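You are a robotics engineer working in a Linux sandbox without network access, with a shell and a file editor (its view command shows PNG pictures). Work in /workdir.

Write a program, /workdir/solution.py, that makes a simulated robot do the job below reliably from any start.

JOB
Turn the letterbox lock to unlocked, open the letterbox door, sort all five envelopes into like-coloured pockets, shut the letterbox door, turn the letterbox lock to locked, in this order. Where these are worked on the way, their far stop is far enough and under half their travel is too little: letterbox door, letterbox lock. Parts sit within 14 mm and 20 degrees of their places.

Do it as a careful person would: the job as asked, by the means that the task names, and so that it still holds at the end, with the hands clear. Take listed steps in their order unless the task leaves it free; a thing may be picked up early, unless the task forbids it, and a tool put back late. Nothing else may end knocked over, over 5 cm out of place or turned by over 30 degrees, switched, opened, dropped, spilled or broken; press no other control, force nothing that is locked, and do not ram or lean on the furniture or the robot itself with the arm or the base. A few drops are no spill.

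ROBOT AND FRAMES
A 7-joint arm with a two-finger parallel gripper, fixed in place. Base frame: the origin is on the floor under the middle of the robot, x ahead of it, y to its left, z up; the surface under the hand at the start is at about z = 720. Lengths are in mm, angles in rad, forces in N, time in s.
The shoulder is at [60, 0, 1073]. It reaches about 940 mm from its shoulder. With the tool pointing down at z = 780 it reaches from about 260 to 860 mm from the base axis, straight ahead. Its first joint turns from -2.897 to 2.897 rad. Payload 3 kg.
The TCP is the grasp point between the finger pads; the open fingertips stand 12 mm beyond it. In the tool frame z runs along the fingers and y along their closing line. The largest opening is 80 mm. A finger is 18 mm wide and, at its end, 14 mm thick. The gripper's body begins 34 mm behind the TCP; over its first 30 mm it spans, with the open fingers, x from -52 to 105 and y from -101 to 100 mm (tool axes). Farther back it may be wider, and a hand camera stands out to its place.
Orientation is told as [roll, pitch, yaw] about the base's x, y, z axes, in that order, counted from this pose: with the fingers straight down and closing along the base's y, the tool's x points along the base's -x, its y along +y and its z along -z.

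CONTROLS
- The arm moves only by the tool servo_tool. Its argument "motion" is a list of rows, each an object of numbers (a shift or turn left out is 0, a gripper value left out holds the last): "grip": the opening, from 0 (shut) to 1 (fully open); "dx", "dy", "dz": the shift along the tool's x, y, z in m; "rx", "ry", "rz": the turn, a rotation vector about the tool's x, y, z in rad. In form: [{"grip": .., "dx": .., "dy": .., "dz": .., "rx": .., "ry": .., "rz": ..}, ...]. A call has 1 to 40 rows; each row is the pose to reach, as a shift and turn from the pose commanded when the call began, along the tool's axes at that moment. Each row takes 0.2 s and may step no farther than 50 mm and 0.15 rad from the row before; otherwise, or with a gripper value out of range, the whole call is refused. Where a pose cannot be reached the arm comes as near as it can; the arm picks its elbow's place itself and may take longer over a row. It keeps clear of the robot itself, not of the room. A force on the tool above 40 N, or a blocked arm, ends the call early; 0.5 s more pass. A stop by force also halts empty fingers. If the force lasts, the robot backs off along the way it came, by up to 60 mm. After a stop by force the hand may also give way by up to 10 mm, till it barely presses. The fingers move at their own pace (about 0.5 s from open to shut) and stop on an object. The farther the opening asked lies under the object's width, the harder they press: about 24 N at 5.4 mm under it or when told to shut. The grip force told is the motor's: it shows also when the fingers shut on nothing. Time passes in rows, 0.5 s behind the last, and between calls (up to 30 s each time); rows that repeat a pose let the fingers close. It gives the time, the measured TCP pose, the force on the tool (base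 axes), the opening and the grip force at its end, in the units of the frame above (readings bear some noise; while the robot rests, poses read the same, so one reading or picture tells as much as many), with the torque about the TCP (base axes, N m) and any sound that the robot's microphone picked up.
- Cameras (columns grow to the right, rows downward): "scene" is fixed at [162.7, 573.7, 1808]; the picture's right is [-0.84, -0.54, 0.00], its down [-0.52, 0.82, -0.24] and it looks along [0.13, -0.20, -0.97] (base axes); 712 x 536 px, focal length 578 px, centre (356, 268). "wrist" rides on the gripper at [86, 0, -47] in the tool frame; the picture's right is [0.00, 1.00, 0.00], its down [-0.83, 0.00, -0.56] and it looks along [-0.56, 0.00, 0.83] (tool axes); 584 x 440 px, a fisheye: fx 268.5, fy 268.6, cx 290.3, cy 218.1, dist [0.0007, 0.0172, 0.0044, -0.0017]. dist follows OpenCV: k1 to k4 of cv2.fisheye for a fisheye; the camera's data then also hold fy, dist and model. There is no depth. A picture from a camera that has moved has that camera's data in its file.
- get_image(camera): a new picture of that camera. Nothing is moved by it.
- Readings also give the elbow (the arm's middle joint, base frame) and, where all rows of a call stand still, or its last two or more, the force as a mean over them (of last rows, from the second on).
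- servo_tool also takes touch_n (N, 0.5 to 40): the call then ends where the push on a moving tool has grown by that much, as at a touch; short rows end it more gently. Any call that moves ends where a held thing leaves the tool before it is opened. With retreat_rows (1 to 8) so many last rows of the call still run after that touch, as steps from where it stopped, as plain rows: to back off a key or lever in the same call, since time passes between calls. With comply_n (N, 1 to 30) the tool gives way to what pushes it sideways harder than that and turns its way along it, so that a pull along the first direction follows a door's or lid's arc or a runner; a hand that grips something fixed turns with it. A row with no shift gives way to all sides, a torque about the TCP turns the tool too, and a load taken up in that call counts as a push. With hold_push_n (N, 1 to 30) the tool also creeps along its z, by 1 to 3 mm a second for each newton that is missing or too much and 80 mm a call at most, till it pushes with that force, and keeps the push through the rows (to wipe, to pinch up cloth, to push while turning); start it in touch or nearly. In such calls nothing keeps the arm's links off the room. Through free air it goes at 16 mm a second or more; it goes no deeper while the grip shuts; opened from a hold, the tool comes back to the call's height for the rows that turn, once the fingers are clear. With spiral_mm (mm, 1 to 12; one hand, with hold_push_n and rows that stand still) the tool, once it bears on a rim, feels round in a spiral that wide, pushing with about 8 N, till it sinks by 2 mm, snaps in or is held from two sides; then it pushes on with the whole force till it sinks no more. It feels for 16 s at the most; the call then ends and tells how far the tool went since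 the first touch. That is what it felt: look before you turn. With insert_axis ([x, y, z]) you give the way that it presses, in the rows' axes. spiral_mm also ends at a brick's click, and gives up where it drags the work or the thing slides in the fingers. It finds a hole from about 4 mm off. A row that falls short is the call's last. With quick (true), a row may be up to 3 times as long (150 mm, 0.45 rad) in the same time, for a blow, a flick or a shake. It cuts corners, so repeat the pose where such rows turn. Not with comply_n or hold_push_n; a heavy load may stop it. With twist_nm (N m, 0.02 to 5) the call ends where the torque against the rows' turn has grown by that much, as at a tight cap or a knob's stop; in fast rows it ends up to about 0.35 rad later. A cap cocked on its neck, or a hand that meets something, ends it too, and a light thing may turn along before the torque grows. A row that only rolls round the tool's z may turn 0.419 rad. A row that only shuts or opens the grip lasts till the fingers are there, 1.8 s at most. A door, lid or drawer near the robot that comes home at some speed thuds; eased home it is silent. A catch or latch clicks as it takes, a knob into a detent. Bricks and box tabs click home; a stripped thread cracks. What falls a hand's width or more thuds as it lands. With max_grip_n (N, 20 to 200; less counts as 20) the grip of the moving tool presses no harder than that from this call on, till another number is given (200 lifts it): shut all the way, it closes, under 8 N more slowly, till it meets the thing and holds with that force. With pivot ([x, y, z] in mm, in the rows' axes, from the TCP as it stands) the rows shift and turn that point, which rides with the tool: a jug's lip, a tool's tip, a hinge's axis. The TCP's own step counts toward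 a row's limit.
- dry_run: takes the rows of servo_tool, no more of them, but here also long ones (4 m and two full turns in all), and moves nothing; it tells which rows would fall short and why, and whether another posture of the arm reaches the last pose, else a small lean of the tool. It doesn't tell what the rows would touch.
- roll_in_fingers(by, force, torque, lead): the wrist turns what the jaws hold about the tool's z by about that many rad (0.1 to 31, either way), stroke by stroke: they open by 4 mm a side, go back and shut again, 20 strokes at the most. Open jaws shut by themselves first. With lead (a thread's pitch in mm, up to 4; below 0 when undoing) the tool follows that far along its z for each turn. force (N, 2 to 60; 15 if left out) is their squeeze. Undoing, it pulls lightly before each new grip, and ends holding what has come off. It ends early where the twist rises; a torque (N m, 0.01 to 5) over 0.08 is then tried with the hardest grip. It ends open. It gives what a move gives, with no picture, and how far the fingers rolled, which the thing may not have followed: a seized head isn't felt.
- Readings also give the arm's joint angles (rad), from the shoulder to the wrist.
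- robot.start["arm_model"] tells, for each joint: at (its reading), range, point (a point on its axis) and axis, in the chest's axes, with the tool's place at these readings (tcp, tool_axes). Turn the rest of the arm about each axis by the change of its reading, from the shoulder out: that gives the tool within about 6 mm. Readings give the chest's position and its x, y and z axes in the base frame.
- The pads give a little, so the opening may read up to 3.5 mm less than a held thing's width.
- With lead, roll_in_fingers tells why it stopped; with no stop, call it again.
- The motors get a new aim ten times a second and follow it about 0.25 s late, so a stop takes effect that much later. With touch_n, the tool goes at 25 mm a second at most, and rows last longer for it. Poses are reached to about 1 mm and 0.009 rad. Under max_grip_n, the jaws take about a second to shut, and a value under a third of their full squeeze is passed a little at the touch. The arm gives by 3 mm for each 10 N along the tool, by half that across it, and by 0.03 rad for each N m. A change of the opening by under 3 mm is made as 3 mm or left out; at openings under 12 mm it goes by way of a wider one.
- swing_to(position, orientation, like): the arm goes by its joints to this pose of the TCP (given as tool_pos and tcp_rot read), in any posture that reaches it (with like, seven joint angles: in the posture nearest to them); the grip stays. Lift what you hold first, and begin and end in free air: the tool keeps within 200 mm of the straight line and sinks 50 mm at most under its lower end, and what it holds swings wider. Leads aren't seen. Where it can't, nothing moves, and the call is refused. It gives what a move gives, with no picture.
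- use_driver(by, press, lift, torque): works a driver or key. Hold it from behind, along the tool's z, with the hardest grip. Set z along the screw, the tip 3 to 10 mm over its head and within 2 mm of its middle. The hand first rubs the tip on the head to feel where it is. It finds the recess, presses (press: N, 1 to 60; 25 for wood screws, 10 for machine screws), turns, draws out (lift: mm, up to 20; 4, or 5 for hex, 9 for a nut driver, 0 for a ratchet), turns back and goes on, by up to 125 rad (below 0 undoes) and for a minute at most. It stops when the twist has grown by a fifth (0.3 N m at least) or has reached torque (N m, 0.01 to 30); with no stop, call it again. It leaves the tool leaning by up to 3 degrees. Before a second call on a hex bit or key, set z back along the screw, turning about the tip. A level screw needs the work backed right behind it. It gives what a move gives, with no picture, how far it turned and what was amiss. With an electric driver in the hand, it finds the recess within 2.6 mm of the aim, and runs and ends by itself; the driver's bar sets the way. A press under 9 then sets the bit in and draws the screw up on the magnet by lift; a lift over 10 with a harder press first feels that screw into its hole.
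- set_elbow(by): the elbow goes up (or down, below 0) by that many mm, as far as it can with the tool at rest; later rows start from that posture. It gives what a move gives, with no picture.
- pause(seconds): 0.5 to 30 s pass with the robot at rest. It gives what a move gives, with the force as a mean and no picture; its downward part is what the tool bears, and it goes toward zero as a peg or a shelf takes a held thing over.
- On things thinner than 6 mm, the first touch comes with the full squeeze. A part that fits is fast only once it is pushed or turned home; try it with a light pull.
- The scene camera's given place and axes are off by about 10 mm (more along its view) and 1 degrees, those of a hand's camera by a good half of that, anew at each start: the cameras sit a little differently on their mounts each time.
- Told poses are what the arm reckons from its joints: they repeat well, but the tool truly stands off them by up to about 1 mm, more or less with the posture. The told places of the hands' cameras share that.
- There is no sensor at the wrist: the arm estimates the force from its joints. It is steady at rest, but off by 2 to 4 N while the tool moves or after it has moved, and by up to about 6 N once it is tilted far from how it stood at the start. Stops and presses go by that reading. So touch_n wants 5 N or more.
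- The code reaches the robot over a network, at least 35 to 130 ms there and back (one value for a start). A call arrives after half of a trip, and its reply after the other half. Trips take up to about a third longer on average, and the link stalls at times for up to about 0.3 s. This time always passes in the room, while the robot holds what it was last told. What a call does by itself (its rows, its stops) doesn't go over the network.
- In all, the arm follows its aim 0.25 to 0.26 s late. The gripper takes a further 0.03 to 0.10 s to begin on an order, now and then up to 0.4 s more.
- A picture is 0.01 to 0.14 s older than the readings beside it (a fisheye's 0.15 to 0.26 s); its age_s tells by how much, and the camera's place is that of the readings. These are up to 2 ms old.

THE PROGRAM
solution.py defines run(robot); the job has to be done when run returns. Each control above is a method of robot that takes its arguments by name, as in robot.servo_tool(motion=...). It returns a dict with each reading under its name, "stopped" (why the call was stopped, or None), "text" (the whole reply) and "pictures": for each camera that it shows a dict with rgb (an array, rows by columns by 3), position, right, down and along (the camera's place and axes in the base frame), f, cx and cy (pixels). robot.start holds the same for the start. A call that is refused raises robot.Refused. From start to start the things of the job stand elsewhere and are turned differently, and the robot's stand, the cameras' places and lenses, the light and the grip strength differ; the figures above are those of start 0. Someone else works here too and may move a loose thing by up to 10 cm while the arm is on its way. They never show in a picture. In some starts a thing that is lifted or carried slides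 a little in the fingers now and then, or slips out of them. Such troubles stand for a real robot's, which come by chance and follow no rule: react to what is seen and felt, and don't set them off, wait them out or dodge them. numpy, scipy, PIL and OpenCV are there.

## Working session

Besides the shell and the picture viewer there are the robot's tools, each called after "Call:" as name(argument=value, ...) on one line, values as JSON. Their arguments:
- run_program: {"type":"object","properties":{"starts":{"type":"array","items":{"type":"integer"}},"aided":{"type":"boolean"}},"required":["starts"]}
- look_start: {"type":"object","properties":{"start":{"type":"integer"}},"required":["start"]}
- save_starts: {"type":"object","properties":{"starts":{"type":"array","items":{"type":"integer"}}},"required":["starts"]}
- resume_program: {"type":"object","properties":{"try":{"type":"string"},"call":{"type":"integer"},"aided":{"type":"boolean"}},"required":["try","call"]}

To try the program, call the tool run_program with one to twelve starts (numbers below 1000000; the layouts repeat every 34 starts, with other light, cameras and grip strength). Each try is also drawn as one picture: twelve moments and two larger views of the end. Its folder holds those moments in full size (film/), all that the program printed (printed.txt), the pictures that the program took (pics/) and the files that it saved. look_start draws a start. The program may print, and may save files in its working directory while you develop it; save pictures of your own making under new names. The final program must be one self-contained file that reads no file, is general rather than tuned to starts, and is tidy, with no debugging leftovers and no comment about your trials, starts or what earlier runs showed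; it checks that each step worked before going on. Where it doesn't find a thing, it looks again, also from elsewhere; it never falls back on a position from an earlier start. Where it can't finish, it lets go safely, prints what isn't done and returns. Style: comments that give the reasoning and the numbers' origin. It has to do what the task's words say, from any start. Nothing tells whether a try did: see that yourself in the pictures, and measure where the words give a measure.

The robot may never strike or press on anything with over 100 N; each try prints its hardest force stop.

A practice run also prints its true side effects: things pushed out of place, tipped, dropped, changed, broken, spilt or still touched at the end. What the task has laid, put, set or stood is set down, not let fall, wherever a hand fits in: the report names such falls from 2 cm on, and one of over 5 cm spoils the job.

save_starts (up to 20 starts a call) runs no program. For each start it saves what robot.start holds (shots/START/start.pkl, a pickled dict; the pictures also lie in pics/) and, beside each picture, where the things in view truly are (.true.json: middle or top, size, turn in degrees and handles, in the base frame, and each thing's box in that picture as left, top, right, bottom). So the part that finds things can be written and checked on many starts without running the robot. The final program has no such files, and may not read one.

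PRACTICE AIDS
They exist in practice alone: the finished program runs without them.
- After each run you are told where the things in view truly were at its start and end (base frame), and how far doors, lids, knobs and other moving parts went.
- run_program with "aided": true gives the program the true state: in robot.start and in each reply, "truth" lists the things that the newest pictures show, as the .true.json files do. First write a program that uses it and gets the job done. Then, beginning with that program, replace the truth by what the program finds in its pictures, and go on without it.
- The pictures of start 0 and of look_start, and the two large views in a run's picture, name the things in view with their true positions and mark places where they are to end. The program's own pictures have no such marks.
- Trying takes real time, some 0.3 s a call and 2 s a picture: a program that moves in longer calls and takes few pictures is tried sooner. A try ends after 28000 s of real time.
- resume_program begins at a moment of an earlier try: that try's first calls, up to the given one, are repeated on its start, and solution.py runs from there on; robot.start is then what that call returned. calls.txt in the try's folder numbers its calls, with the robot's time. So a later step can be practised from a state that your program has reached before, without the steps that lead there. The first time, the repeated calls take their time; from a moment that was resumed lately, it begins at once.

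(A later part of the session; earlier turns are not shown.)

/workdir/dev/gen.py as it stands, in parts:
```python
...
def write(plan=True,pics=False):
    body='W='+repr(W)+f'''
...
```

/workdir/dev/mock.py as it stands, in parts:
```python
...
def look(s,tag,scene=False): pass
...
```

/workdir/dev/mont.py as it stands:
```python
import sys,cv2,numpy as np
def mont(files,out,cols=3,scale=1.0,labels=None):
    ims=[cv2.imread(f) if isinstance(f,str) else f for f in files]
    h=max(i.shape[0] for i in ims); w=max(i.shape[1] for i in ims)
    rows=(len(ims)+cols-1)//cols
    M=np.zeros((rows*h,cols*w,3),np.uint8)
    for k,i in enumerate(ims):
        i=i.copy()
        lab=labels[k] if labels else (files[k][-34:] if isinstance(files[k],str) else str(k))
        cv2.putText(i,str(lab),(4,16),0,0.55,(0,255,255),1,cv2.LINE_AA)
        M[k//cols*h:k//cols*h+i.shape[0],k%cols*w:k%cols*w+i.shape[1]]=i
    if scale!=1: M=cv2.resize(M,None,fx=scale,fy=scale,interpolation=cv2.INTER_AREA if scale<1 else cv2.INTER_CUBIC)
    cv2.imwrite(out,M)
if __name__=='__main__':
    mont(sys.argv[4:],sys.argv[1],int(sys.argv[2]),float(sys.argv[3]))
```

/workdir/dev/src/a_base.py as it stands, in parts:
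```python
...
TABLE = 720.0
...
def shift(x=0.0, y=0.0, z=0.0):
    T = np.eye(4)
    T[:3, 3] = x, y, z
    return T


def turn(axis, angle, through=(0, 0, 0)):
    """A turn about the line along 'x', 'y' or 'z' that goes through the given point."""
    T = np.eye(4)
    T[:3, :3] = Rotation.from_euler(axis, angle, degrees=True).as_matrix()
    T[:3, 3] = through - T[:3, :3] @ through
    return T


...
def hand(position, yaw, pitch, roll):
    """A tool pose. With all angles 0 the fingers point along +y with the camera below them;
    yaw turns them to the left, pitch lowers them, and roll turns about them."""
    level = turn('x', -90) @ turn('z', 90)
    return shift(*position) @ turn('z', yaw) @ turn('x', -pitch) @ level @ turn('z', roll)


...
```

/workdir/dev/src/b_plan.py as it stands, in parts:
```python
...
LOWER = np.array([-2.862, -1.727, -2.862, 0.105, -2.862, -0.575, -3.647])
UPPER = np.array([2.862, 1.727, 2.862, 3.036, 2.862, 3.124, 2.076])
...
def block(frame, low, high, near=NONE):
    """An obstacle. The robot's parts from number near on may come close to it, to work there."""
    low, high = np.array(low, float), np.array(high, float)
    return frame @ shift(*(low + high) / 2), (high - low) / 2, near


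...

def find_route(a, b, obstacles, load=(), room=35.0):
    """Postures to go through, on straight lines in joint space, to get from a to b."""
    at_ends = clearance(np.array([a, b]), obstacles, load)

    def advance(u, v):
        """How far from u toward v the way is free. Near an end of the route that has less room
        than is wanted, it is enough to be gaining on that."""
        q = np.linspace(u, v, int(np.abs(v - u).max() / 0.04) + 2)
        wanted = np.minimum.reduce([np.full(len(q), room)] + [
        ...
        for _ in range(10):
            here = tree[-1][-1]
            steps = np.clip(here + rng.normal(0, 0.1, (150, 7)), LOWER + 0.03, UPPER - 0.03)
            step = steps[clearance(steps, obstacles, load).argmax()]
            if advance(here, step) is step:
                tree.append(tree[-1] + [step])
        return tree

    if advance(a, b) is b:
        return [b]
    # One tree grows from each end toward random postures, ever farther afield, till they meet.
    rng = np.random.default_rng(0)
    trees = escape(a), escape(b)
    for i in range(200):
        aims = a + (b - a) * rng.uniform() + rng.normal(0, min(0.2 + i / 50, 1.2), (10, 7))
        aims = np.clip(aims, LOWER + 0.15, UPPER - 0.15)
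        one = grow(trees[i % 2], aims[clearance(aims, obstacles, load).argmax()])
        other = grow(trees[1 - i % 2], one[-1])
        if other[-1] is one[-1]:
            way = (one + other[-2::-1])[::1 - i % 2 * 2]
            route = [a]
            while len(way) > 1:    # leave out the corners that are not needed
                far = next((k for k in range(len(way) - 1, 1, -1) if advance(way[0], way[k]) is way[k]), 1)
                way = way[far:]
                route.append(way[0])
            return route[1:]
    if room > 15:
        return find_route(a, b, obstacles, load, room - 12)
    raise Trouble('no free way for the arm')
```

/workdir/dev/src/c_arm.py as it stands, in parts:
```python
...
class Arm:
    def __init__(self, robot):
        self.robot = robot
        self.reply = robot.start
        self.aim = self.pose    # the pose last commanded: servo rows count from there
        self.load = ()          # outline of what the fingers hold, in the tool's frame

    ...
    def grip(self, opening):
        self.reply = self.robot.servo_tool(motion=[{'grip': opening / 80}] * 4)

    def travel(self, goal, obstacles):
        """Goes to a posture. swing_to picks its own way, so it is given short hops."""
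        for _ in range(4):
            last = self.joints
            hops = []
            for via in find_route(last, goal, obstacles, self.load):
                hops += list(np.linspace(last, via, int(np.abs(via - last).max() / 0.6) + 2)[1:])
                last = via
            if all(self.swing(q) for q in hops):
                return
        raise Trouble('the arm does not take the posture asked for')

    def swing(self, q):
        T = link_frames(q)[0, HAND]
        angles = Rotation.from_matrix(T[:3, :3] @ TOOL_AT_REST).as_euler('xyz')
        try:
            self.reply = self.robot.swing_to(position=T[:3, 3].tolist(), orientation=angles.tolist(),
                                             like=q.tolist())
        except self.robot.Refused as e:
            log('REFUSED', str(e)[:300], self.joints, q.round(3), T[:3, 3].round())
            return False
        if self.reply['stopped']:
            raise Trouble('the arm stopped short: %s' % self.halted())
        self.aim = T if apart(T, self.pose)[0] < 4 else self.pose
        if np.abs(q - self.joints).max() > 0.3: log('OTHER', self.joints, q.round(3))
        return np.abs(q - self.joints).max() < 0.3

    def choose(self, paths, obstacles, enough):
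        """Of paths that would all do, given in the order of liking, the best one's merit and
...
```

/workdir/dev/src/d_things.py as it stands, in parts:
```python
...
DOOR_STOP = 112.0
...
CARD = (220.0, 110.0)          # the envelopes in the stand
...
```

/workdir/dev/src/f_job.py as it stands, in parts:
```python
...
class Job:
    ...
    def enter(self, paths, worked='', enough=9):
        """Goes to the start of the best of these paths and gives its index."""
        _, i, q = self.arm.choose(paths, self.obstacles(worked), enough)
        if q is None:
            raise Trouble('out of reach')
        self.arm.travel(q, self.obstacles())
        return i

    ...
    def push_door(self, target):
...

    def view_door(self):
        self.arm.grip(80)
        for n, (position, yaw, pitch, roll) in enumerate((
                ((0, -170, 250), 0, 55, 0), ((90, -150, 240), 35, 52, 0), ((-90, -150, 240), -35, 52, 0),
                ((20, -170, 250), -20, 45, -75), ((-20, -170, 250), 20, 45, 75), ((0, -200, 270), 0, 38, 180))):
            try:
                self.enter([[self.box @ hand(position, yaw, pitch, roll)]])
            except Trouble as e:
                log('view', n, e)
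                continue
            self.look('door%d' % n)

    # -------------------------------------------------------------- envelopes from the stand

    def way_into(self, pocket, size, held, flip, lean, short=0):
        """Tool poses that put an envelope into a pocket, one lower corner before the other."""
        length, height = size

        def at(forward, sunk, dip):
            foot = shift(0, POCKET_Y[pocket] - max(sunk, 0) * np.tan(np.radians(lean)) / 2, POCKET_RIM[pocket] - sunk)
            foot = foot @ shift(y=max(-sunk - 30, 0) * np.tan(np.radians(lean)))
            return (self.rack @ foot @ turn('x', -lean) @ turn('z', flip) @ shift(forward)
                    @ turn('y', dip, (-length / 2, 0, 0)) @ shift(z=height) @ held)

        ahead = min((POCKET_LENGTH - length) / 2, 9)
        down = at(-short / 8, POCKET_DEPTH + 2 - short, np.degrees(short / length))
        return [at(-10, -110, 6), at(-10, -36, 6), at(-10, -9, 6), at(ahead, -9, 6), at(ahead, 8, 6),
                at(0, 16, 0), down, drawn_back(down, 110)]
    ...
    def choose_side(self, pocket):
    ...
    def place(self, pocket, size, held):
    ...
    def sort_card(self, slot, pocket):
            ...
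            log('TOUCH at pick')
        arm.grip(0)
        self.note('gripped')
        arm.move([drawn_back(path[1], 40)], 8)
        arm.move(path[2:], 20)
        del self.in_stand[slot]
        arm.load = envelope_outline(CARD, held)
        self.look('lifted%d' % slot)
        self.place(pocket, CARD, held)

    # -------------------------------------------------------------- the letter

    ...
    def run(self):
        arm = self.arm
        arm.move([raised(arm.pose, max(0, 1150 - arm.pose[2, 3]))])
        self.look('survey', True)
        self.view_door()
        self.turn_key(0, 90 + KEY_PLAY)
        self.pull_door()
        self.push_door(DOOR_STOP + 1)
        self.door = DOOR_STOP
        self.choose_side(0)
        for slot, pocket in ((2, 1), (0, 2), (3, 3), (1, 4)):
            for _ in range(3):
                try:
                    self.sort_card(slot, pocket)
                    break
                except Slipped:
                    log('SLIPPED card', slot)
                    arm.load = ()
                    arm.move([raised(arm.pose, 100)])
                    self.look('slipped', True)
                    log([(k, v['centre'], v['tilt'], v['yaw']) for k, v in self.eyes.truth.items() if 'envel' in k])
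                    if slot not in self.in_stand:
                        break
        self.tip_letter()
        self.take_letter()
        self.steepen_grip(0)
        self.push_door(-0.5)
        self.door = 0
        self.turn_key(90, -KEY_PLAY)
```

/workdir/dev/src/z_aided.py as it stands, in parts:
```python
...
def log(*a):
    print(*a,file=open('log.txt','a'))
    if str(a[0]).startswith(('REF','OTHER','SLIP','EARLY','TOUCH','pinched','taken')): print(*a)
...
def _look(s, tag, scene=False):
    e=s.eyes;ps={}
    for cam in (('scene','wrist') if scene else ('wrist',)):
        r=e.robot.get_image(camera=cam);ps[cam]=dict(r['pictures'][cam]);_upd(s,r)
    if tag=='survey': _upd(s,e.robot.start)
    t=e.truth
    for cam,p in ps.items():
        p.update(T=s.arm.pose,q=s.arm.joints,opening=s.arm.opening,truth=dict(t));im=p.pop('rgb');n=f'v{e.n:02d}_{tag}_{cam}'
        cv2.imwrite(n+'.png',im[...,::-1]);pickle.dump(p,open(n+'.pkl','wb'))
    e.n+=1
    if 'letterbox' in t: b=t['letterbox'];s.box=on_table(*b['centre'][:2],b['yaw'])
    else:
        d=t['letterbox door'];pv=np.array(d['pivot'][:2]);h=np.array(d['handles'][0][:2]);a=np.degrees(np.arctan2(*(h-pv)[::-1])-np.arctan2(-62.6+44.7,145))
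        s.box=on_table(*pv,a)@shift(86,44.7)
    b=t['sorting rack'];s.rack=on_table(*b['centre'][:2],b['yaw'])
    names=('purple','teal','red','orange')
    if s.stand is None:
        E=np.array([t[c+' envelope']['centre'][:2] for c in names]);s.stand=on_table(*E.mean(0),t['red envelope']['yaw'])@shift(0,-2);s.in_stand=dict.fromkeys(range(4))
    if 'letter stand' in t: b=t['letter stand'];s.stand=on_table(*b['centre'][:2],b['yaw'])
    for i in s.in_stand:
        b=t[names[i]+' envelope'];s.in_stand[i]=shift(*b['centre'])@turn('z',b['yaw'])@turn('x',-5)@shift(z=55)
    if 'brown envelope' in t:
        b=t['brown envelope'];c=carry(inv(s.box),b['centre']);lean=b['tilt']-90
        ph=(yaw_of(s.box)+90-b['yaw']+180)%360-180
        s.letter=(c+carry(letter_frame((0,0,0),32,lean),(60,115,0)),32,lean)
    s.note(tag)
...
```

View /workdir/dev/m1.png

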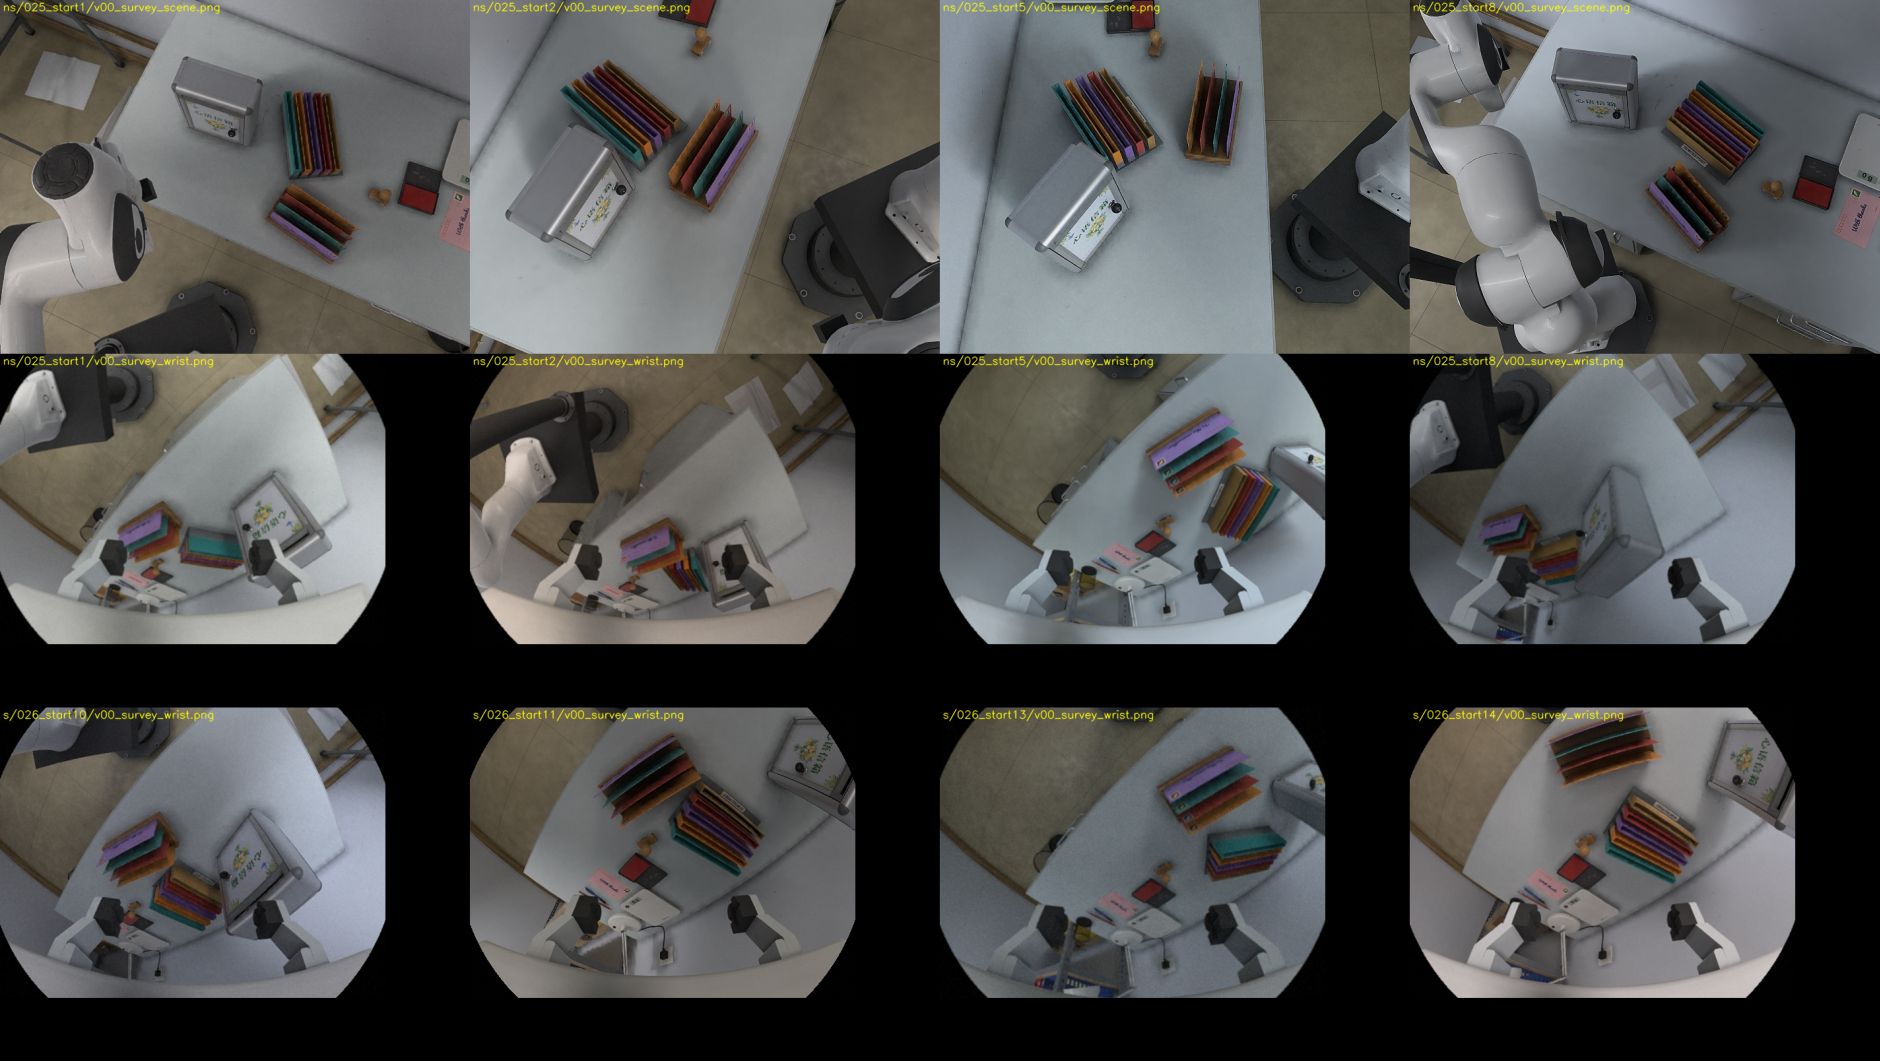

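```bash
cd /workdir/dev; python - <<'E'
f='src/b_plan.py';s=open(f).read()
s=s.replace("def find_route(a, b, obstacles, load=(), room=35.0):","def find_route(a, b, obstacles, load, rng, room=35.0, direct=True):")
s=s.replace("""    if advance(a, b) is b:
        return [b]
""","""    if direct and advance(a, b) is b:
        return [b]
""")
s=s.replace("""till they meet.
    rng = np.random.default_rng(0)
""","""till they meet.
""")
s=s.replace("""        aims = np.clip(aims, LOWER + 0.15, UPPER - 0.15)
""","""        aims = np.clip(aims, LOWER + 0.15, UPPER - 0.15)
        aims[:, 3] = np.maximum(aims[:, 3], 1.2)    # swing_to shuns a nearly straight elbow
""")
s=s.replace("""                far = next((k for k in range(len(way) - 1, 1, -1) if advance(way[0], way[k]) is way[k]), 1)
""","""                last = len(way) - 1 if direct or len(route) > 1 else len(way) - 2
                far = next((k for k in range(last, 1, -1) if advance(way[0], way[k]) is way[k]), 1)
""")
s=s.replace("return find_route(a, b, obstacles, load, room - 12)","return find_route(a, b, obstacles, load, rng, room - 12, direct)")
open(f,'w').write(s)
f='src/c_arm.py';s=open(f).read()
s=s.replace("""        for _ in range(4):
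            last = self.joints""","""        for attempt in range(6):
            last = self.joints""")
s=s.replace("find_route(last, goal, obstacles, self.load):","find_route(last, goal, obstacles, self.load, self.rng, direct=attempt < 2):")
s=s.replace("""        self.load = () ""","""        self.rng = np.random.default_rng(0)
        self.load = () """)
s=s.replace("""        if np.abs(q - self.joints).max() > 0.3: log('OTHER', self.joints, q.round(3))
        return np.abs(q - self.joints).max() < 0.3""","""        if np.abs(q - self.joints).max() > 0.5: log('OTHER', self.joints, q.round(3))
        return np.abs(q - self.joints).max() < 0.3""")
open(f,'w').write(s)
f='src/f_job.py';s=open(f).read()
a=s.index("    def view_door(self):");b=s.index("    # -------------------------------------------------------------- envelopes from")
s=s[:a]+'''    def view_door(self):
        self.arm.grip(80)
        for n, (position, yaw, pitch, roll) in enumerate((
                ((0, -170, 250), 0, 55, 0), ((90, -150, 240), 35, 52, 0), ((20, -170, 250), -20, 45, -75),
                ((0, -140, 230), 0, 50, -40), ((-90, -150, 240), -35, 52, 0), ((0, -140, 230), 0, 50, 40),
                ((-20, -170, 250), 20, 45, 75), ((0, -200, 270), 0, 38, 180))):
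            try:
                self.enter([[self.box @ hand(position, yaw, pitch, roll)]])
            except Trouble as e:
                log('view', n, e)
                continue
            self.look('door%d' % n)

    def survey(self):
        for azimuth in (45, 10):
            T = turn('z', azimuth - 90) @ hand((0, 430, 1200), 0, 90, 0)
            low = [block(shift(), (-2000, -2000, 0), (2000, 2000, TABLE + 310))]
            self.arm.travel(self.arm.choose([[T]], low, 9)[2], low)
            self.look('survey%d' % azimuth, True)

    def view_top(self, frame, height, tag):
        poses = [[frame @ turn('z', 90 + flip) @ hand((0, -back, height + up), 0, pitch, 0)]
                 for pitch, back, up in ((90, 30, 160), (75, 80, 160), (60, 130, 160)) for flip in (0, 180)]
        log('top', tag, self.enter(poses, enough=3.6))
        self.look(tag)

'''+s[b:]
s=s.replace("""        self.look('survey', True)
        self.view_door()
""","""        self.look('survey', True)
        self.survey()
        self.view_door()
        self.view_top(self.rack, 100, 'racktop')
        self.view_top(self.stand, 100, 'standtop')
""")
s=s.replace("""        self.door = DOOR_STOP
        self.choose_side(0)""","""        self.door = DOOR_STOP
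        self.enter([[self.box @ hand((10, -170, 240), 0, 50, 0)]])
        self.look('opened')
        self.choose_side(0)""")
s=s.replace("""        self.push_door(-0.5)
""","""        self.view_top(self.rack, 150, 'rackend')
        self.enter([[self.box @ hand((10, -170, 240), 0, 50, 0)]])
        self.look('empty')
        self.push_door(-0.5)
""")
s=s.replace("""        self.place(pocket, CARD, held)
""","""        self.place(pocket, CARD, held)
        self.view_top(self.rack, 150, 'rackafter%d' % pocket)
""")
open(f,'w').write(s)
f='src/z_aided.py';s=open(f).read()
s=s.replace("    e=s.eyes;ps={}\n","    e=s.eyes;ps={};s.arm.reply=e.robot.pause(seconds=0.7)\n")
open(f,'w').write(s)
E
./build.sh a_base.py b_plan.py c_arm.py d_things.py f_job.py z_aided.py
```

```text
(no output)
```

Call:
run_program(starts=[4,15,16,17,18,19,20,21], aided=true)

```text
start 4: the program ran to its end; ended at 511 s after 345 calls; force stops 0; side effects: none; picture: runs/028_start4/film.png
truly, at the start (base frame, mm): letterbox lock middle [355.0, 641.0, 863.0], turned to 0.0 degrees (shut 0.0, open 90.0); letterbox door middle [324.0, 700.0, 858.0], turned to 0.0 degrees (shut 0.0, open 112.0); sorting rack middle [560.0, 536.0, 776.0], turned 46.0 degrees; red envelope middle [351.0, 354.0, 781.0], turned -41.0 degrees; purple envelope middle [310.0, 306.0, 781.0], turned -41.0 degrees; orange envelope middle [372.0, 379.0, 781.0], turned -41.0 degrees; teal envelope middle [330.0, 330.0, 781.0], turned -41.0 degrees; letter stand middle [339.0, 340.0, 738.0], turned -41.0 degrees; black key middle [338.0, 642.0, 863.0], turned 22.0 degrees; rubber stamp middle [636.0, 262.0, 759.0], turned -57.0 degrees; letterbox middle [365.0, 717.0, 866.0], turned -68.0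 degrees
truly, at the end (base frame, mm): letterbox lock middle [452.0, 728.0, 863.0], turned to 2.0 degrees (shut 0.0, open 90.0); letterbox door middle [392.0, 757.0, 858.0], turned to 0.0 degrees (shut 0.0, open 112.0); sorting rack middle [560.0, 536.0, 776.0], turned 46.0 degrees; red envelope middle [579.0, 517.0, 796.0], turned -134.0 degrees; purple envelope middle [557.0, 540.0, 806.0], turned 46.0 degrees; orange envelope middle [534.0, 562.0, 816.0], turned 46.0 degrees; teal envelope middle [510.0, 584.0, 826.0], turned -134.0 degrees; letterbox middle [416.0, 795.0, 866.0], turned -32.0 degrees; letter stand middle [339.0, 340.0, 738.0], turned -41.0 degrees; black key middle [-34.0, 538.0, 723.0], turned -153.0 degrees
truly, parts that move: letterbox lock turns from 0 (shut) to 90 (open) degrees: 0 at the start, 0 to 2 on the way, 2 at the end; letterbox door turns from 0 (shut) to 112 (open) degrees: 0 at the start, 0 to 0.1 on the way, 0 at the end
REFUSED it found no way there; nothing moved [ 1.487  0.695 -0.536  1.117 -0.59   1.604 -0.216] [ 1.758  1.001 -0.785  0.642 -0.76   1.866  0.241] [ 328.  653. 1253.]
EARLY TOUCH
pinched t 439.1 op 0.0 29.7 box [416.0, 795.0, 866.0] -32.0 0 door 0.0 lock 2.0 env [ -7.7 -63.9 112. ] y-115 t70 [724.0, 940.0] 
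taken t 448.9 op 0.0 29.7 box [416.0, 795.0, 866.0] -32.0 0 door 0.0 lock 2.0 env [  3.9 -93.1 112. ] y-123 t70 [724.0, 940.0] 
Traceback (most recent call last):
  File "solution.py", line 878, in run
    try: j.run()
         ~~~~~^^
  File "solution.py", line 828, in run
    self.push_door(-0.5)
    ~~~~~~~~~~~~~~^^^^^^
  File "solution.py", line 563, in push_door
    option = options[self.enter([stroke(*o) for o in options], 'box door', 3.6)]
                     ~~~~~~~~~~^^^^^^^^^^^^^^^^^^^^^^^^^^^^^^^^^^^^^^^^^^^^^^^^
  File "solution.py", line 499, in enter
    raise Trouble('out of reach')
<run_path>.Trouble: out of reach

start 15: the program ran to its end; ended at 577 s after 376 calls; force stops 0; side effects: none; picture: runs/028_start15/film.png
truly, at the start (base frame, mm): letterbox door middle [370.0, 532.0, 858.0], turned to 0.0 degrees (shut 0.0, open 112.0); sorting rack middle [667.0, 363.0, 776.0], turned -142.0 degrees; brown envelope middle [403.0, 573.0, 832.0], turned -120.0 degrees; red envelope middle [466.0, 202.0, 781.0], turned -25.0 degrees; purple envelope middle [440.0, 144.0, 781.0], turned -25.0 degrees; orange envelope middle [480.0, 232.0, 781.0], turned -25.0 degrees; teal envelope middle [453.0, 173.0, 781.0], turned -25.0 degrees; black key middle [417.0, 495.0, 863.0], turned 60.0 degrees; letterbox middle [392.0, 571.0, 866.0], turned -30.0 degrees; letter stand middle [458.0, 185.0, 738.0], turned -25.0 degrees
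truly, at the end (base frame, mm): letterbox lock middle [432.0, 505.0, 863.0], turned to 1.7 degrees (shut 0.0, open 90.0); letterbox door middle [370.0, 532.0, 858.0], turned to 0.0 degrees (shut 0.0, open 112.0); sorting rack middle [667.0, 363.0, 776.0], turned -142.0 degrees; brown envelope middle [630.0, 411.0, 791.0], turned 38.0 degrees; red envelope middle [650.0, 385.0, 796.0], turned 38.0 degrees; purple envelope middle [670.0, 360.0, 806.0], turned 38.0 degrees; orange envelope middle [690.0, 334.0, 816.0], turned -142.0 degrees; teal envelope middle [711.0, 310.0, 826.0], turned -142.0 degrees; black key middle [417.0, 495.0, 863.0], turned 59.0 degrees; letterbox middle [392.0, 570.0, 866.0], turned -30.0 degrees; letter stand middle [458.0, 185.0, 738.0], turned -25.0 degrees
truly, parts that move: letterbox door turns from 0 (shut) to 112 (open) degrees: 0 at the start, 0 to 112 on the way, 0 at the end; letterbox lock turns from 0 (shut) to 90 (open) degrees: 0 at the start, 0 to 88.2 on the way, 1.7 at the end; letter scale tare button slides from 0 (shut) to 2 (open) mm: -0 at the start, -0 to -0 on the way, -0 at the end
pinched t 419.1 op 0.3 37.6 box [391.0, 570.0, 866.0] -30.0 0 door 111.7 lock 88.2 env [-2.20e+00 -1.00e-01  1.31e+02] y51 t108 [741.0, 962.0] 
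taken t 427.7 op 0.3 38.1 box [391.0, 570.0, 866.0] -30.0 0 door 111.7 lock 88.2 env [  41.8 -158.3  250. ] y80 t118 [866.0, 1073.0] 
EARLY TOUCH

start 16: the program ran to its end; ended at 604 s after 398 calls; force stops 0; side effects: none; picture: runs/028_start16/film.png
truly, at the start (base frame, mm): letterbox door middle [415.0, 617.0, 858.0], turned to 0.0 degrees (shut 0.0, open 112.0); sorting rack middle [637.0, 446.0, 776.0], turned 106.0 degrees; red envelope middle [441.0, 254.0, 781.0], turned -55.0 degrees; purple envelope middle [388.0, 217.0, 781.0], turned -55.0 degrees; orange envelope middle [467.0, 272.0, 781.0], turned -55.0 degrees; teal envelope middle [415.0, 235.0, 781.0], turned -55.0 degrees; letter stand middle [425.0, 242.0, 738.0], turned -55.0 degrees; rubber stamp middle [707.0, 191.0, 759.0], turned -57.0 degrees
truly, at the end (base frame, mm): letterbox lock middle [471.0, 579.0, 863.0], turned to 0.3 degrees (shut 0.0, open 90.0); letterbox door middle [414.0, 615.0, 858.0], turned to 0.0 degrees (shut 0.0, open 112.0); sorting rack middle [637.0, 446.0, 776.0], turned 106.0 degrees; brown envelope middle [694.0, 464.0, 791.0], turned 106.0 degrees; red envelope middle [663.0, 454.0, 796.0], turned -74.0 degrees; purple envelope middle [632.0, 444.0, 806.0], turned -74.0 degrees; orange envelope middle [601.0, 435.0, 816.0], turned 106.0 degrees; teal envelope middle [571.0, 426.0, 826.0], turned 106.0 degrees; black key middle [454.0, 571.0, 863.0], turned 51.0 degrees; letterbox middle [442.0, 650.0, 866.0], turned -39.0 degrees; letter stand middle [426.0, 244.0, 738.0], turned -55.0 degrees
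truly, parts that move: letterbox door turns from 0 (shut) to 112 (open) degrees: 0 at the start, 0 to 112 on the way, 0 at the end; letterbox lock turns from 0 (shut) to 90 (open) degrees: 0 at the start, 0 to 89.6 on the way, 0.3 at the end; letter scale tare button slides from 0 (shut) to 2 (open) mm: -0 at the start, -0 to -0 on the way, -0 at the end
pinched t 455.7 op 0.3 36.5 box [441.0, 653.0, 866.0] -38.0 0 door 112.0 lock 89.6 env [ -0.   0. 132.] y47 t109 [740.0, 963.0] 
taken t 464.2 op 0.3 36.9 box [442.0, 650.0, 866.0] -39.0 0 door 111.9 lock 89.6 env [  44.  -156.1  250. ] y78 t118 [866.0, 1074.0]

start 17: the program ran to its end; ended at 554 s after 363 calls; force stops 0; side effects: none; picture: runs/028_start17/film.png
truly, at the start (base frame, mm): letterbox door middle [358.0, 677.0, 858.0], turned to 0.0 degrees (shut 0.0, open 112.0); sorting rack middle [622.0, 440.0, 776.0], turned -62.0 degrees; red envelope middle [470.0, 266.0, 781.0], turned -13.0 degrees; purple envelope middle [455.0, 203.0, 781.0], turned -13.0 degrees; orange envelope middle [477.0, 297.0, 781.0], turned -13.0 degrees; teal envelope middle [462.0, 235.0, 781.0], turned -13.0 degrees; black key middle [375.0, 620.0, 863.0], turned 25.0 degrees; letterbox middle [398.0, 696.0, 866.0], turned -65.0 degrees
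truly, at the end (base frame, mm): letterbox lock middle [392.0, 618.0, 863.0], turned to 0.6 degrees (shut 0.0, open 90.0); letterbox door middle [357.0, 676.0, 858.0], turned to 0.0 degrees (shut 0.0, open 112.0); sorting rack middle [622.0, 440.0, 776.0], turned -62.0 degrees; brown envelope middle [568.0, 413.0, 791.0], turned -62.0 degrees; red envelope middle [598.0, 428.0, 796.0], turned 118.0 degrees; purple envelope middle [626.0, 442.0, 806.0], turned -62.0 degrees; orange envelope middle [654.0, 458.0, 816.0], turned -62.0 degrees; teal envelope middle [683.0, 473.0, 826.0], turned -62.0 degrees; black key middle [374.0, 618.0, 863.0], turned 25.0 degrees; letterbox middle [398.0, 694.0, 866.0], turned -65.0 degrees; letter stand middle [465.0, 249.0, 738.0], turned -13.0 degrees
truly, parts that move: letterbox door turns from 0 (shut) to 112 (open) degrees: 0 at the start, 0 to 112 on the way, 0 at the end; letterbox lock turns from 0 (shut) to 90 (open) degrees: 0 at the start, 0 to 89.2 on the way, 0.6 at the end; letter scale tare button slides from 0 (shut) to 2 (open) mm: -0 at the start, -0 to -0 on the way, -0 at the end
pinched t 415.7 op 0.4 30.4 box [399.0, 697.0, 866.0] -65.0 0 door 112.0 lock 89.2 env [ -1.3  -2.7 131. ] y49 t109 [741.0, 962.0] 
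taken t 424.3 op 0.4 29.4 box [398.0, 694.0, 866.0] -66.0 0 door 111.8 lock 89.2 env [  43.8 -157.4  250. ] y79 t118 [866.0, 1074.0]

start 18: the program ran to its end; ended at 598 s after 392 calls; force stops 0; side effects: none; picture: runs/028_start18/film.png
truly, at the start (base frame, mm): letterbox door middle [372.0, 567.0, 858.0], turned to 0.0 degrees (shut 0.0, open 112.0); sorting rack middle [655.0, 501.0, 776.0], turned -127.0 degrees; red envelope middle [429.0, 321.0, 781.0], turned -54.0 degrees; purple envelope middle [376.0, 284.0, 781.0], turned -54.0 degrees; orange envelope middle [455.0, 340.0, 781.0], turned -54.0 degrees; teal envelope middle [402.0, 303.0, 781.0], turned -54.0 degrees; black key middle [425.0, 540.0, 863.0], turned 72.0 degrees; letterbox middle [386.0, 609.0, 866.0], turned -18.0 degrees; letter stand middle [413.0, 310.0, 738.0], turned -54.0 degrees
truly, at the end (base frame, mm): letterbox lock middle [440.0, 554.0, 863.0], turned to 1.1 degrees (shut 0.0, open 90.0); letterbox door middle [374.0, 567.0, 858.0], turned to 0.0 degrees (shut 0.0, open 112.0); sorting rack middle [655.0, 501.0, 776.0], turned -127.0 degrees; brown envelope middle [609.0, 540.0, 791.0], turned 53.0 degrees; red envelope middle [634.0, 518.0, 796.0], turned -127.0 degrees; purple envelope middle [660.0, 498.0, 806.0], turned -127.0 degrees; orange envelope middle [685.0, 479.0, 816.0], turned -127.0 degrees; teal envelope middle [710.0, 459.0, 826.0], turned -127.0 degrees; black key middle [425.0, 531.0, 861.0], turned 76.0 degrees; letterbox middle [387.0, 610.0, 866.0], turned -17.0 degrees; letter stand middle [414.0, 310.0, 738.0], turned -53.0 degrees; rubber stamp middle [707.0, 262.0, 759.0], turned -57.0 degrees
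truly, parts that move: letterbox door turns from 0 (shut) to 112 (open) degrees: 0 at the start, 0 to 112 on the way, 0 at the end; letterbox lock turns from 0 (shut) to 90 (open) degrees: 0 at the start, 0 to 88.4 on the way, 1.1 at the end; letter scale tare button slides from 0 (shut) to 2 (open) mm: -0 at the start, -0 to -0 on the way, -0 at the end
SLIPPED card 1
pinched t 423.7 op 0.3 29.8 box [384.0, 609.0, 866.0] -18.0 0 door 111.7 lock 88.4 env [ -1.9  -0.6 131. ] y50 t108 [740.0, 962.0] 
taken t 432.3 op 0.3 29.8 box [384.0, 609.0, 866.0] -18.0 0 door 111.7 lock 88.4 env [  41.2 -159.1  248. ] y80 t118 [865.0, 1072.0] 
EARLY TOUCH

start 19: the program ran to its end; ended at 553 s after 359 calls; force stops 0; side effects: none; picture: runs/028_start19/film.png
truly, at the start (base frame, mm): letterbox lock middle [450.0, 620.0, 863.0], turned to 0.0 degrees (shut 0.0, open 90.0); letterbox door middle [413.0, 677.0, 858.0], turned to 0.0 degrees (shut 0.0, open 112.0); sorting rack middle [670.0, 478.0, 776.0], turned -38.0 degrees; red envelope middle [623.0, 244.0, 781.0], turned -51.0 degrees; purple envelope middle [573.0, 204.0, 781.0], turned -51.0 degrees; orange envelope middle [648.0, 263.0, 781.0], turned -51.0 degrees; teal envelope middle [598.0, 224.0, 781.0], turned -51.0 degrees; letter stand middle [608.0, 232.0, 738.0], turned -51.0 degrees; rubber stamp middle [813.0, 227.0, 759.0], turned -57.0 degrees
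truly, at the end (base frame, mm): letterbox lock middle [450.0, 620.0, 863.0], turned to 0.0 degrees (shut 0.0, open 90.0); letterbox door middle [413.0, 676.0, 858.0], turned to 0.1 degrees (shut 0.0, open 112.0); sorting rack middle [670.0, 478.0, 776.0], turned -38.0 degrees; brown envelope middle [632.0, 431.0, 791.0], turned -38.0 degrees; red envelope middle [653.0, 457.0, 796.0], turned 142.0 degrees; purple envelope middle [673.0, 482.0, 806.0], turned -38.0 degrees; orange envelope middle [693.0, 507.0, 816.0], turned -38.0 degrees; teal envelope middle [713.0, 532.0, 826.0], turned -38.0 degrees; black key middle [432.0, 619.0, 863.0], turned 28.0 degrees; letterbox middle [453.0, 696.0, 866.0], turned -63.0 degrees
truly, parts that move: letterbox lock turns from 0 (shut) to 90 (open) degrees: 0 at the start, 0 to 90 on the way, 0 at the end; letterbox door turns from 0 (shut) to 112 (open) degrees: 0 at the start, 0 to 112 on the way, 0.1 at the end
pinched t 403.2 op 0.5 27.2 box [453.0, 697.0, 866.0] -63.0 0 door 112.0 lock 90.0 env [ -4.   -1.3 131. ] y53 t108 [741.0, 961.0] 
taken t 412.0 op 0.5 26.8 box [453.0, 697.0, 866.0] -63.0 0 door 112.0 lock 90.0 env [  39.5 -160.4  250. ] y81 t118 [866.0, 1073.0]

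start 20: the program ran to its end; ended at 581 s after 373 calls; force stops 0; side effects: none; picture: runs/028_start20/film.png
truly, at the start (base frame, mm): letterbox door middle [300.0, 661.0, 858.0], turned to 0.0 degrees (shut 0.0, open 112.0); sorting rack middle [523.0, 487.0, 776.0], turned -113.0 degrees; red envelope middle [450.0, 260.0, 781.0], turned -43.0 degrees; purple envelope middle [406.0, 214.0, 781.0], turned -43.0 degrees; orange envelope middle [472.0, 283.0, 781.0], turned -43.0 degrees; teal envelope middle [428.0, 237.0, 781.0], turned -43.0 degrees; letter stand middle [437.0, 246.0, 738.0], turned -43.0 degrees; rubber stamp middle [672.0, 227.0, 759.0], turned -57.0 degrees; black key middle [328.0, 608.0, 863.0], turned 36.0 degrees
truly, at the end (base frame, mm): letterbox lock middle [345.0, 613.0, 863.0], turned to 0.2 degrees (shut 0.0, open 90.0); letterbox door middle [300.0, 663.0, 858.0], turned to 0.0 degrees (shut 0.0, open 112.0); sorting rack middle [523.0, 487.0, 776.0], turned -113.0 degrees; brown envelope middle [468.0, 512.0, 791.0], turned 67.0 degrees; red envelope middle [499.0, 499.0, 796.0], turned 67.0 degrees; purple envelope middle [528.0, 485.0, 807.0], turned -113.0 degrees; orange envelope middle [557.0, 473.0, 816.0], turned -113.0 degrees; teal envelope middle [587.0, 461.0, 826.0], turned -113.0 degrees; black key middle [328.0, 610.0, 863.0], turned 36.0 degrees; letterbox middle [336.0, 689.0, 866.0], turned -54.0 degrees; letter stand middle [438.0, 247.0, 738.0], turned -43.0 degrees
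truly, parts that move: letterbox door turns from 0 (shut) to 112 (open) degrees: 0 at the start, 0 to 107.6 on the way, 0 at the end; letterbox lock turns from 0 (shut) to 90 (open) degrees: 0 at the start, 0 to 89.7 on the way, 0.2 at the end; letter scale tare button slides from 0 (shut) to 2 (open) mm: -0 at the start, -0 to -0 on the way, -0 at the end
pinched t 428.8 op 0.7 9.4 box [335.0, 688.0, 866.0] -54.0 0 door 107.4 lock 89.7 env [ -2.  -1. 131.] y49 t108 [740.0, 962.0] 
taken t 437.4 op 0.7 9.3 box [335.0, 688.0, 866.0] -54.0 0 door 107.4 lock 89.7 env [  39.  -160.6  250. ] y81 t118 [867.0, 1073.0] 
EARLY TOUCH

start 21: the program ran to its end; ended at 573 s after 380 calls; force stops 0; side effects: none; picture: runs/028_start21/film.png
truly, at the start (base frame, mm): letterbox door middle [382.0, 579.0, 858.0], turned to 0.0 degrees (shut 0.0, open 112.0); sorting rack middle [639.0, 422.0, 776.0], turned 34.0 degrees; red envelope middle [427.0, 268.0, 781.0], turned -64.0 degrees; purple envelope middle [370.0, 240.0, 781.0], turned -64.0 degrees; orange envelope middle [456.0, 282.0, 781.0], turned -64.0 degrees; teal envelope middle [399.0, 254.0, 781.0], turned -64.0 degrees; letter stand middle [410.0, 259.0, 738.0], turned -64.0 degrees; rubber stamp middle [672.0, 227.0, 759.0], turned -57.0 degrees
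truly, at the end (base frame, mm): letterbox lock middle [445.0, 551.0, 863.0], turned to 0.1 degrees (shut 0.0, open 90.0); letterbox door middle [383.0, 578.0, 858.0], turned to 0.0 degrees (shut 0.0, open 112.0); sorting rack middle [639.0, 422.0, 776.0], turned 34.0 degrees; brown envelope middle [670.0, 371.0, 791.0], turned 34.0 degrees; red envelope middle [654.0, 401.0, 796.0], turned 34.0 degrees; purple envelope middle [636.0, 427.0, 806.0], turned 34.0 degrees; orange envelope middle [618.0, 453.0, 816.0], turned 34.0 degrees; teal envelope middle [600.0, 480.0, 826.0], turned 34.0 degrees; black key middle [430.0, 541.0, 863.0], turned 60.0 degrees; letterbox middle [405.0, 617.0, 866.0], turned -29.0 degrees; letter stand middle [410.0, 260.0, 738.0], turned -64.0 degrees; rubber stamp middle [672.0, 227.0, 759.0], turned -57.0 degrees
truly, parts that move: letterbox door turns from 0 (shut) to 112 (open) degrees: 0 at the start, 0 to 112 on the way, 0 at the end; letterbox lock turns from 0 (shut) to 90 (open) degrees: 0 at the start, 0 to 90 on the way, 0.1 at the end; letter scale tare button slides from 0 (shut) to 2 (open) mm: -0 at the start, -0 to -0 on the way, -0 at the end
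OTHER [-0.209  0.569  1.751  1.911 -1.758  0.127  0.798] [-0.035  1.091  1.917  1.971 -1.943  0.582  0.571]
pinched t 407.7 op 0.4 25.0 box [404.0, 618.0, 866.0] -29.0 0 door 112.0 lock 90.0 env [ -1.3  -1.8 131. ] y48 t109 [740.0, 962.0] 
taken t 416.3 op 0.4 25.3 box [404.0, 618.0, 866.0] -29.0 0 door 112.0 lock 90.0 env [  40.  -160.8  249. ] y80 t118 [866.0, 1073.0] 
EARLY TOUCH
```

```bash
cd /workdir/runs; sed -n '/^standtop/,/^pull /p' 028_start4/log.txt | cut -c1-150; echo; tail -9 028_start18/log.txt | cut -c1-110; grep -B2 -A2 SLIPPED 028_start18/log.txt | cut -c1-330; grep -E "^(push|pulled|gripped|turned)" 028_start20/log.txt | cut -c1-100; grep -h -A1 "EARLY" 028_start{15,18,20,21}/log.txt | cut -c1-100; cd ../dev; python mont.py m1.png 3 0.8 ../runs/028_start4/v1[3-4]*wrist.png ../runs/028_start4/film/02*  ../runs/028_start18/v5[2-9]*key*wrist.png
```

```text
standtop t 84.9 op 80.1 0.0 box [365.0, 717.0, 866.0] -68.0 0 door 0.0 lock 0.0 env [  7.5   7.8 112. ] y-90 t70 [724.0, 940.0] 
REFUSED it found no way there; nothing moved [ 1.487  0.695 -0.536  1.117 -0.59   1.604 -0.216] [ 1.758  1.001 -0.785  0.642 -0.76   1.866  0.241] [ 3
key (45, 0, 103.0)
key t 96.7 op 80.1 0.0 box [365.0, 720.0, 866.0] -69.0 0 door 0.1 lock 0.0 env [ 10.1   6.8 112. ] y-89 t70 [724.0, 940.0] 
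gripped t 102.2 op 5.7 38.2 box [365.0, 720.0, 866.0] -69.0 0 door -0.0 lock 0.0 env [ 10.1   6.8 112. ] y-89 t70 [724.0, 940.0] 
turned t 113.5 op 19.2 38.3 box [357.0, 719.0, 866.0] -66.0 0 door -0.0 lock 2.0 env [ 10.1   6.8 112. ] y-89 t70 [724.0, 940.0] 
keyleft t 118.6 op 24.0 0.0 box [359.0, 718.0, 866.0] -65.0 0 door 0.0 lock 2.0 env [ 11.3  12.4 112. ] y-93 t70 [724.0, 940.0] 
pull t 123.3 op 79.8 0.1 box [359.0, 718.0, 866.0] -65.0 0 door 0.0 lock 2.0 env [ 11.3  12.4 112. ] y-93 t70 [724.0, 940.0] 

key t 554.9 op 80.1 0.1 box [385.0, 610.0, 866.0] -18.0 0 door 0.0 lock 88.4 env [234.7   2.6  71. ] y71 t80 [
gripped t 560.7 op 5.6 30.1 box [384.0, 610.0, 866.0] -18.0 0 door -0.0 lock 88.4 env [234.7   2.6  71. ] y71 
turned t 564.6 op 5.3 30.1 box [385.0, 610.0, 866.0] -17.0 0 door 0.2 lock 58.8 env [234.7   2.6  71. ] y71 t8
keyleft t 569.2 op 24.1 0.1 box [385.0, 610.0, 866.0] -17.0 0 door -0.0 lock 58.7 env [234.7  -1.5  71. ] y70 
key (45, 45, -13.0)
key t 577.8 op 79.8 0.0 box [385.0, 610.0, 866.0] -17.0 0 door -0.0 lock 58.7 env [234.7  -1.5  71. ] y70 t80 
gripped t 584.2 op 5.3 30.0 box [386.0, 609.0, 866.0] -17.0 0 door 0.0 lock 58.4 env [234.7  -1.5  71. ] y70 t
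turned t 592.4 op 5.3 29.9 box [386.0, 611.0, 867.0] -17.0 1 door 0.2 lock 1.1 env [234.7  -1.5  71. ] y70 t80
keyleft t 597.7 op 24.1 0.0 box [387.0, 610.0, 866.0] -17.0 0 door 0.0 lock 1.1 env [232.8  -2.   71. ] y70 t8
stand1 t 321.6 op 14.3 0.0 box [385.0, 609.0, 866.0] -18.0 0 door 112.0 lock 88.4 env [  8.    7.8 112. ] y-90 t70 [724.0, 940.0] 
gripped t 326.7 op 1.7 29.4 box [385.0, 609.0, 866.0] -18.0 0 door 112.0 lock 88.4 env [  8.    7.8 112. ] y-90 t70 [724.0, 940.0] 
SLIPPED card 1
slipped t 330.8 op 0.0 22.1 box [385.0, 609.0, 866.0] -18.0 0 door 112.0 lock 88.4 env [  8.    7.8 112. ] y-90 t70 [724.0, 940.0] 
[('red envelope', [634.0, 518.0, 796.0], 100, -127.0), ('purple envelope', [660.0, 498.0, 806.0], 100, -127.0), ('orange envelope', [685.0, 479.0, 816.0], 100, -127.0), ('teal envelope', [403.0, 303.0, 781.0], 86, -54.0), ('brown envelope', [395.0, 614.0, 832.0], 70, -108.0)]
gripped t 94.6 op 5.5 40.9 box [337.0, 687.0, 866.0] -54.0 0 door -0.0 lock 0.0 env [  7.5   6.9 112
turned t 106.0 op 5.1 40.7 box [336.0, 688.0, 866.0] -54.0 0 door 0.0 lock 89.7 env [  7.5   6.9 112
gripped t 135.2 op 4.8 40.7 box [336.0, 688.0, 866.0] -54.0 0 door -0.0 lock 89.7 env [  8.9   7.1 1
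turned t 140.0 op 4.8 40.8 box [335.0, 688.0, 866.0] -54.0 0 door 30.1 lock 89.7 env [  8.9   7.1 11
pulled t 144.6 op 23.8 0.0 box [335.0, 688.0, 866.0] -54.0 0 door 29.9 lock 89.7 env [  9.5   7.9 11
push (0, 0)
pushed t 175.0 op 0.0 31.8 box [335.0, 688.0, 866.0] -54.0 0 door 107.5 lock 89.7 env [  8.1   7.7 1
gripped t 202.1 op 1.5 40.8 box [335.0, 688.0, 866.0] -54.0 0 door 107.5 lock 89.7 env [  8.1   7.7 
gripped t 245.3 op 1.5 40.6 box [335.0, 688.0, 866.0] -54.0 0 door 107.5 lock 89.7 env [  8.1   7.7 
gripped t 287.6 op 1.5 41.0 box [335.0, 688.0, 866.0] -54.0 0 door 107.5 lock 89.7 env [  8.1   7.7 
gripped t 332.7 op 1.5 40.8 box [335.0, 688.0, 866.0] -54.0 0 door 107.5 lock 89.7 env [  8.1   7.7 
push (0, 0)
pushed t 544.6 op 0.0 28.9 box [336.0, 688.0, 866.0] -54.0 0 door 0.0 lock 89.7 env [220.    3.3  71
gripped t 565.2 op 4.8 41.0 box [336.0, 688.0, 866.0] -54.0 0 door -0.0 lock 89.7 env [220.    3.3  
turned t 576.6 op 4.8 40.8 box [336.0, 689.0, 866.0] -54.0 0 door 0.0 lock 0.3 env [220.    3.3  71.
EARLY TOUCH
touched False [ 0.5 -0.   0.9] [-1.5, 2.6, 2.8]
--
EARLY TOUCH
touched False [ 1.6  0.4 -0.5] [-3.9, -0.6, 3.3]
--
EARLY TOUCH
touched True [-0.1  5.7 21.3] [-1.1, -3.5, -1.0]
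--
EARLY TOUCH
touched True [16.1  4.3 53.1] [-2.8, -2.5, 2.7]
```

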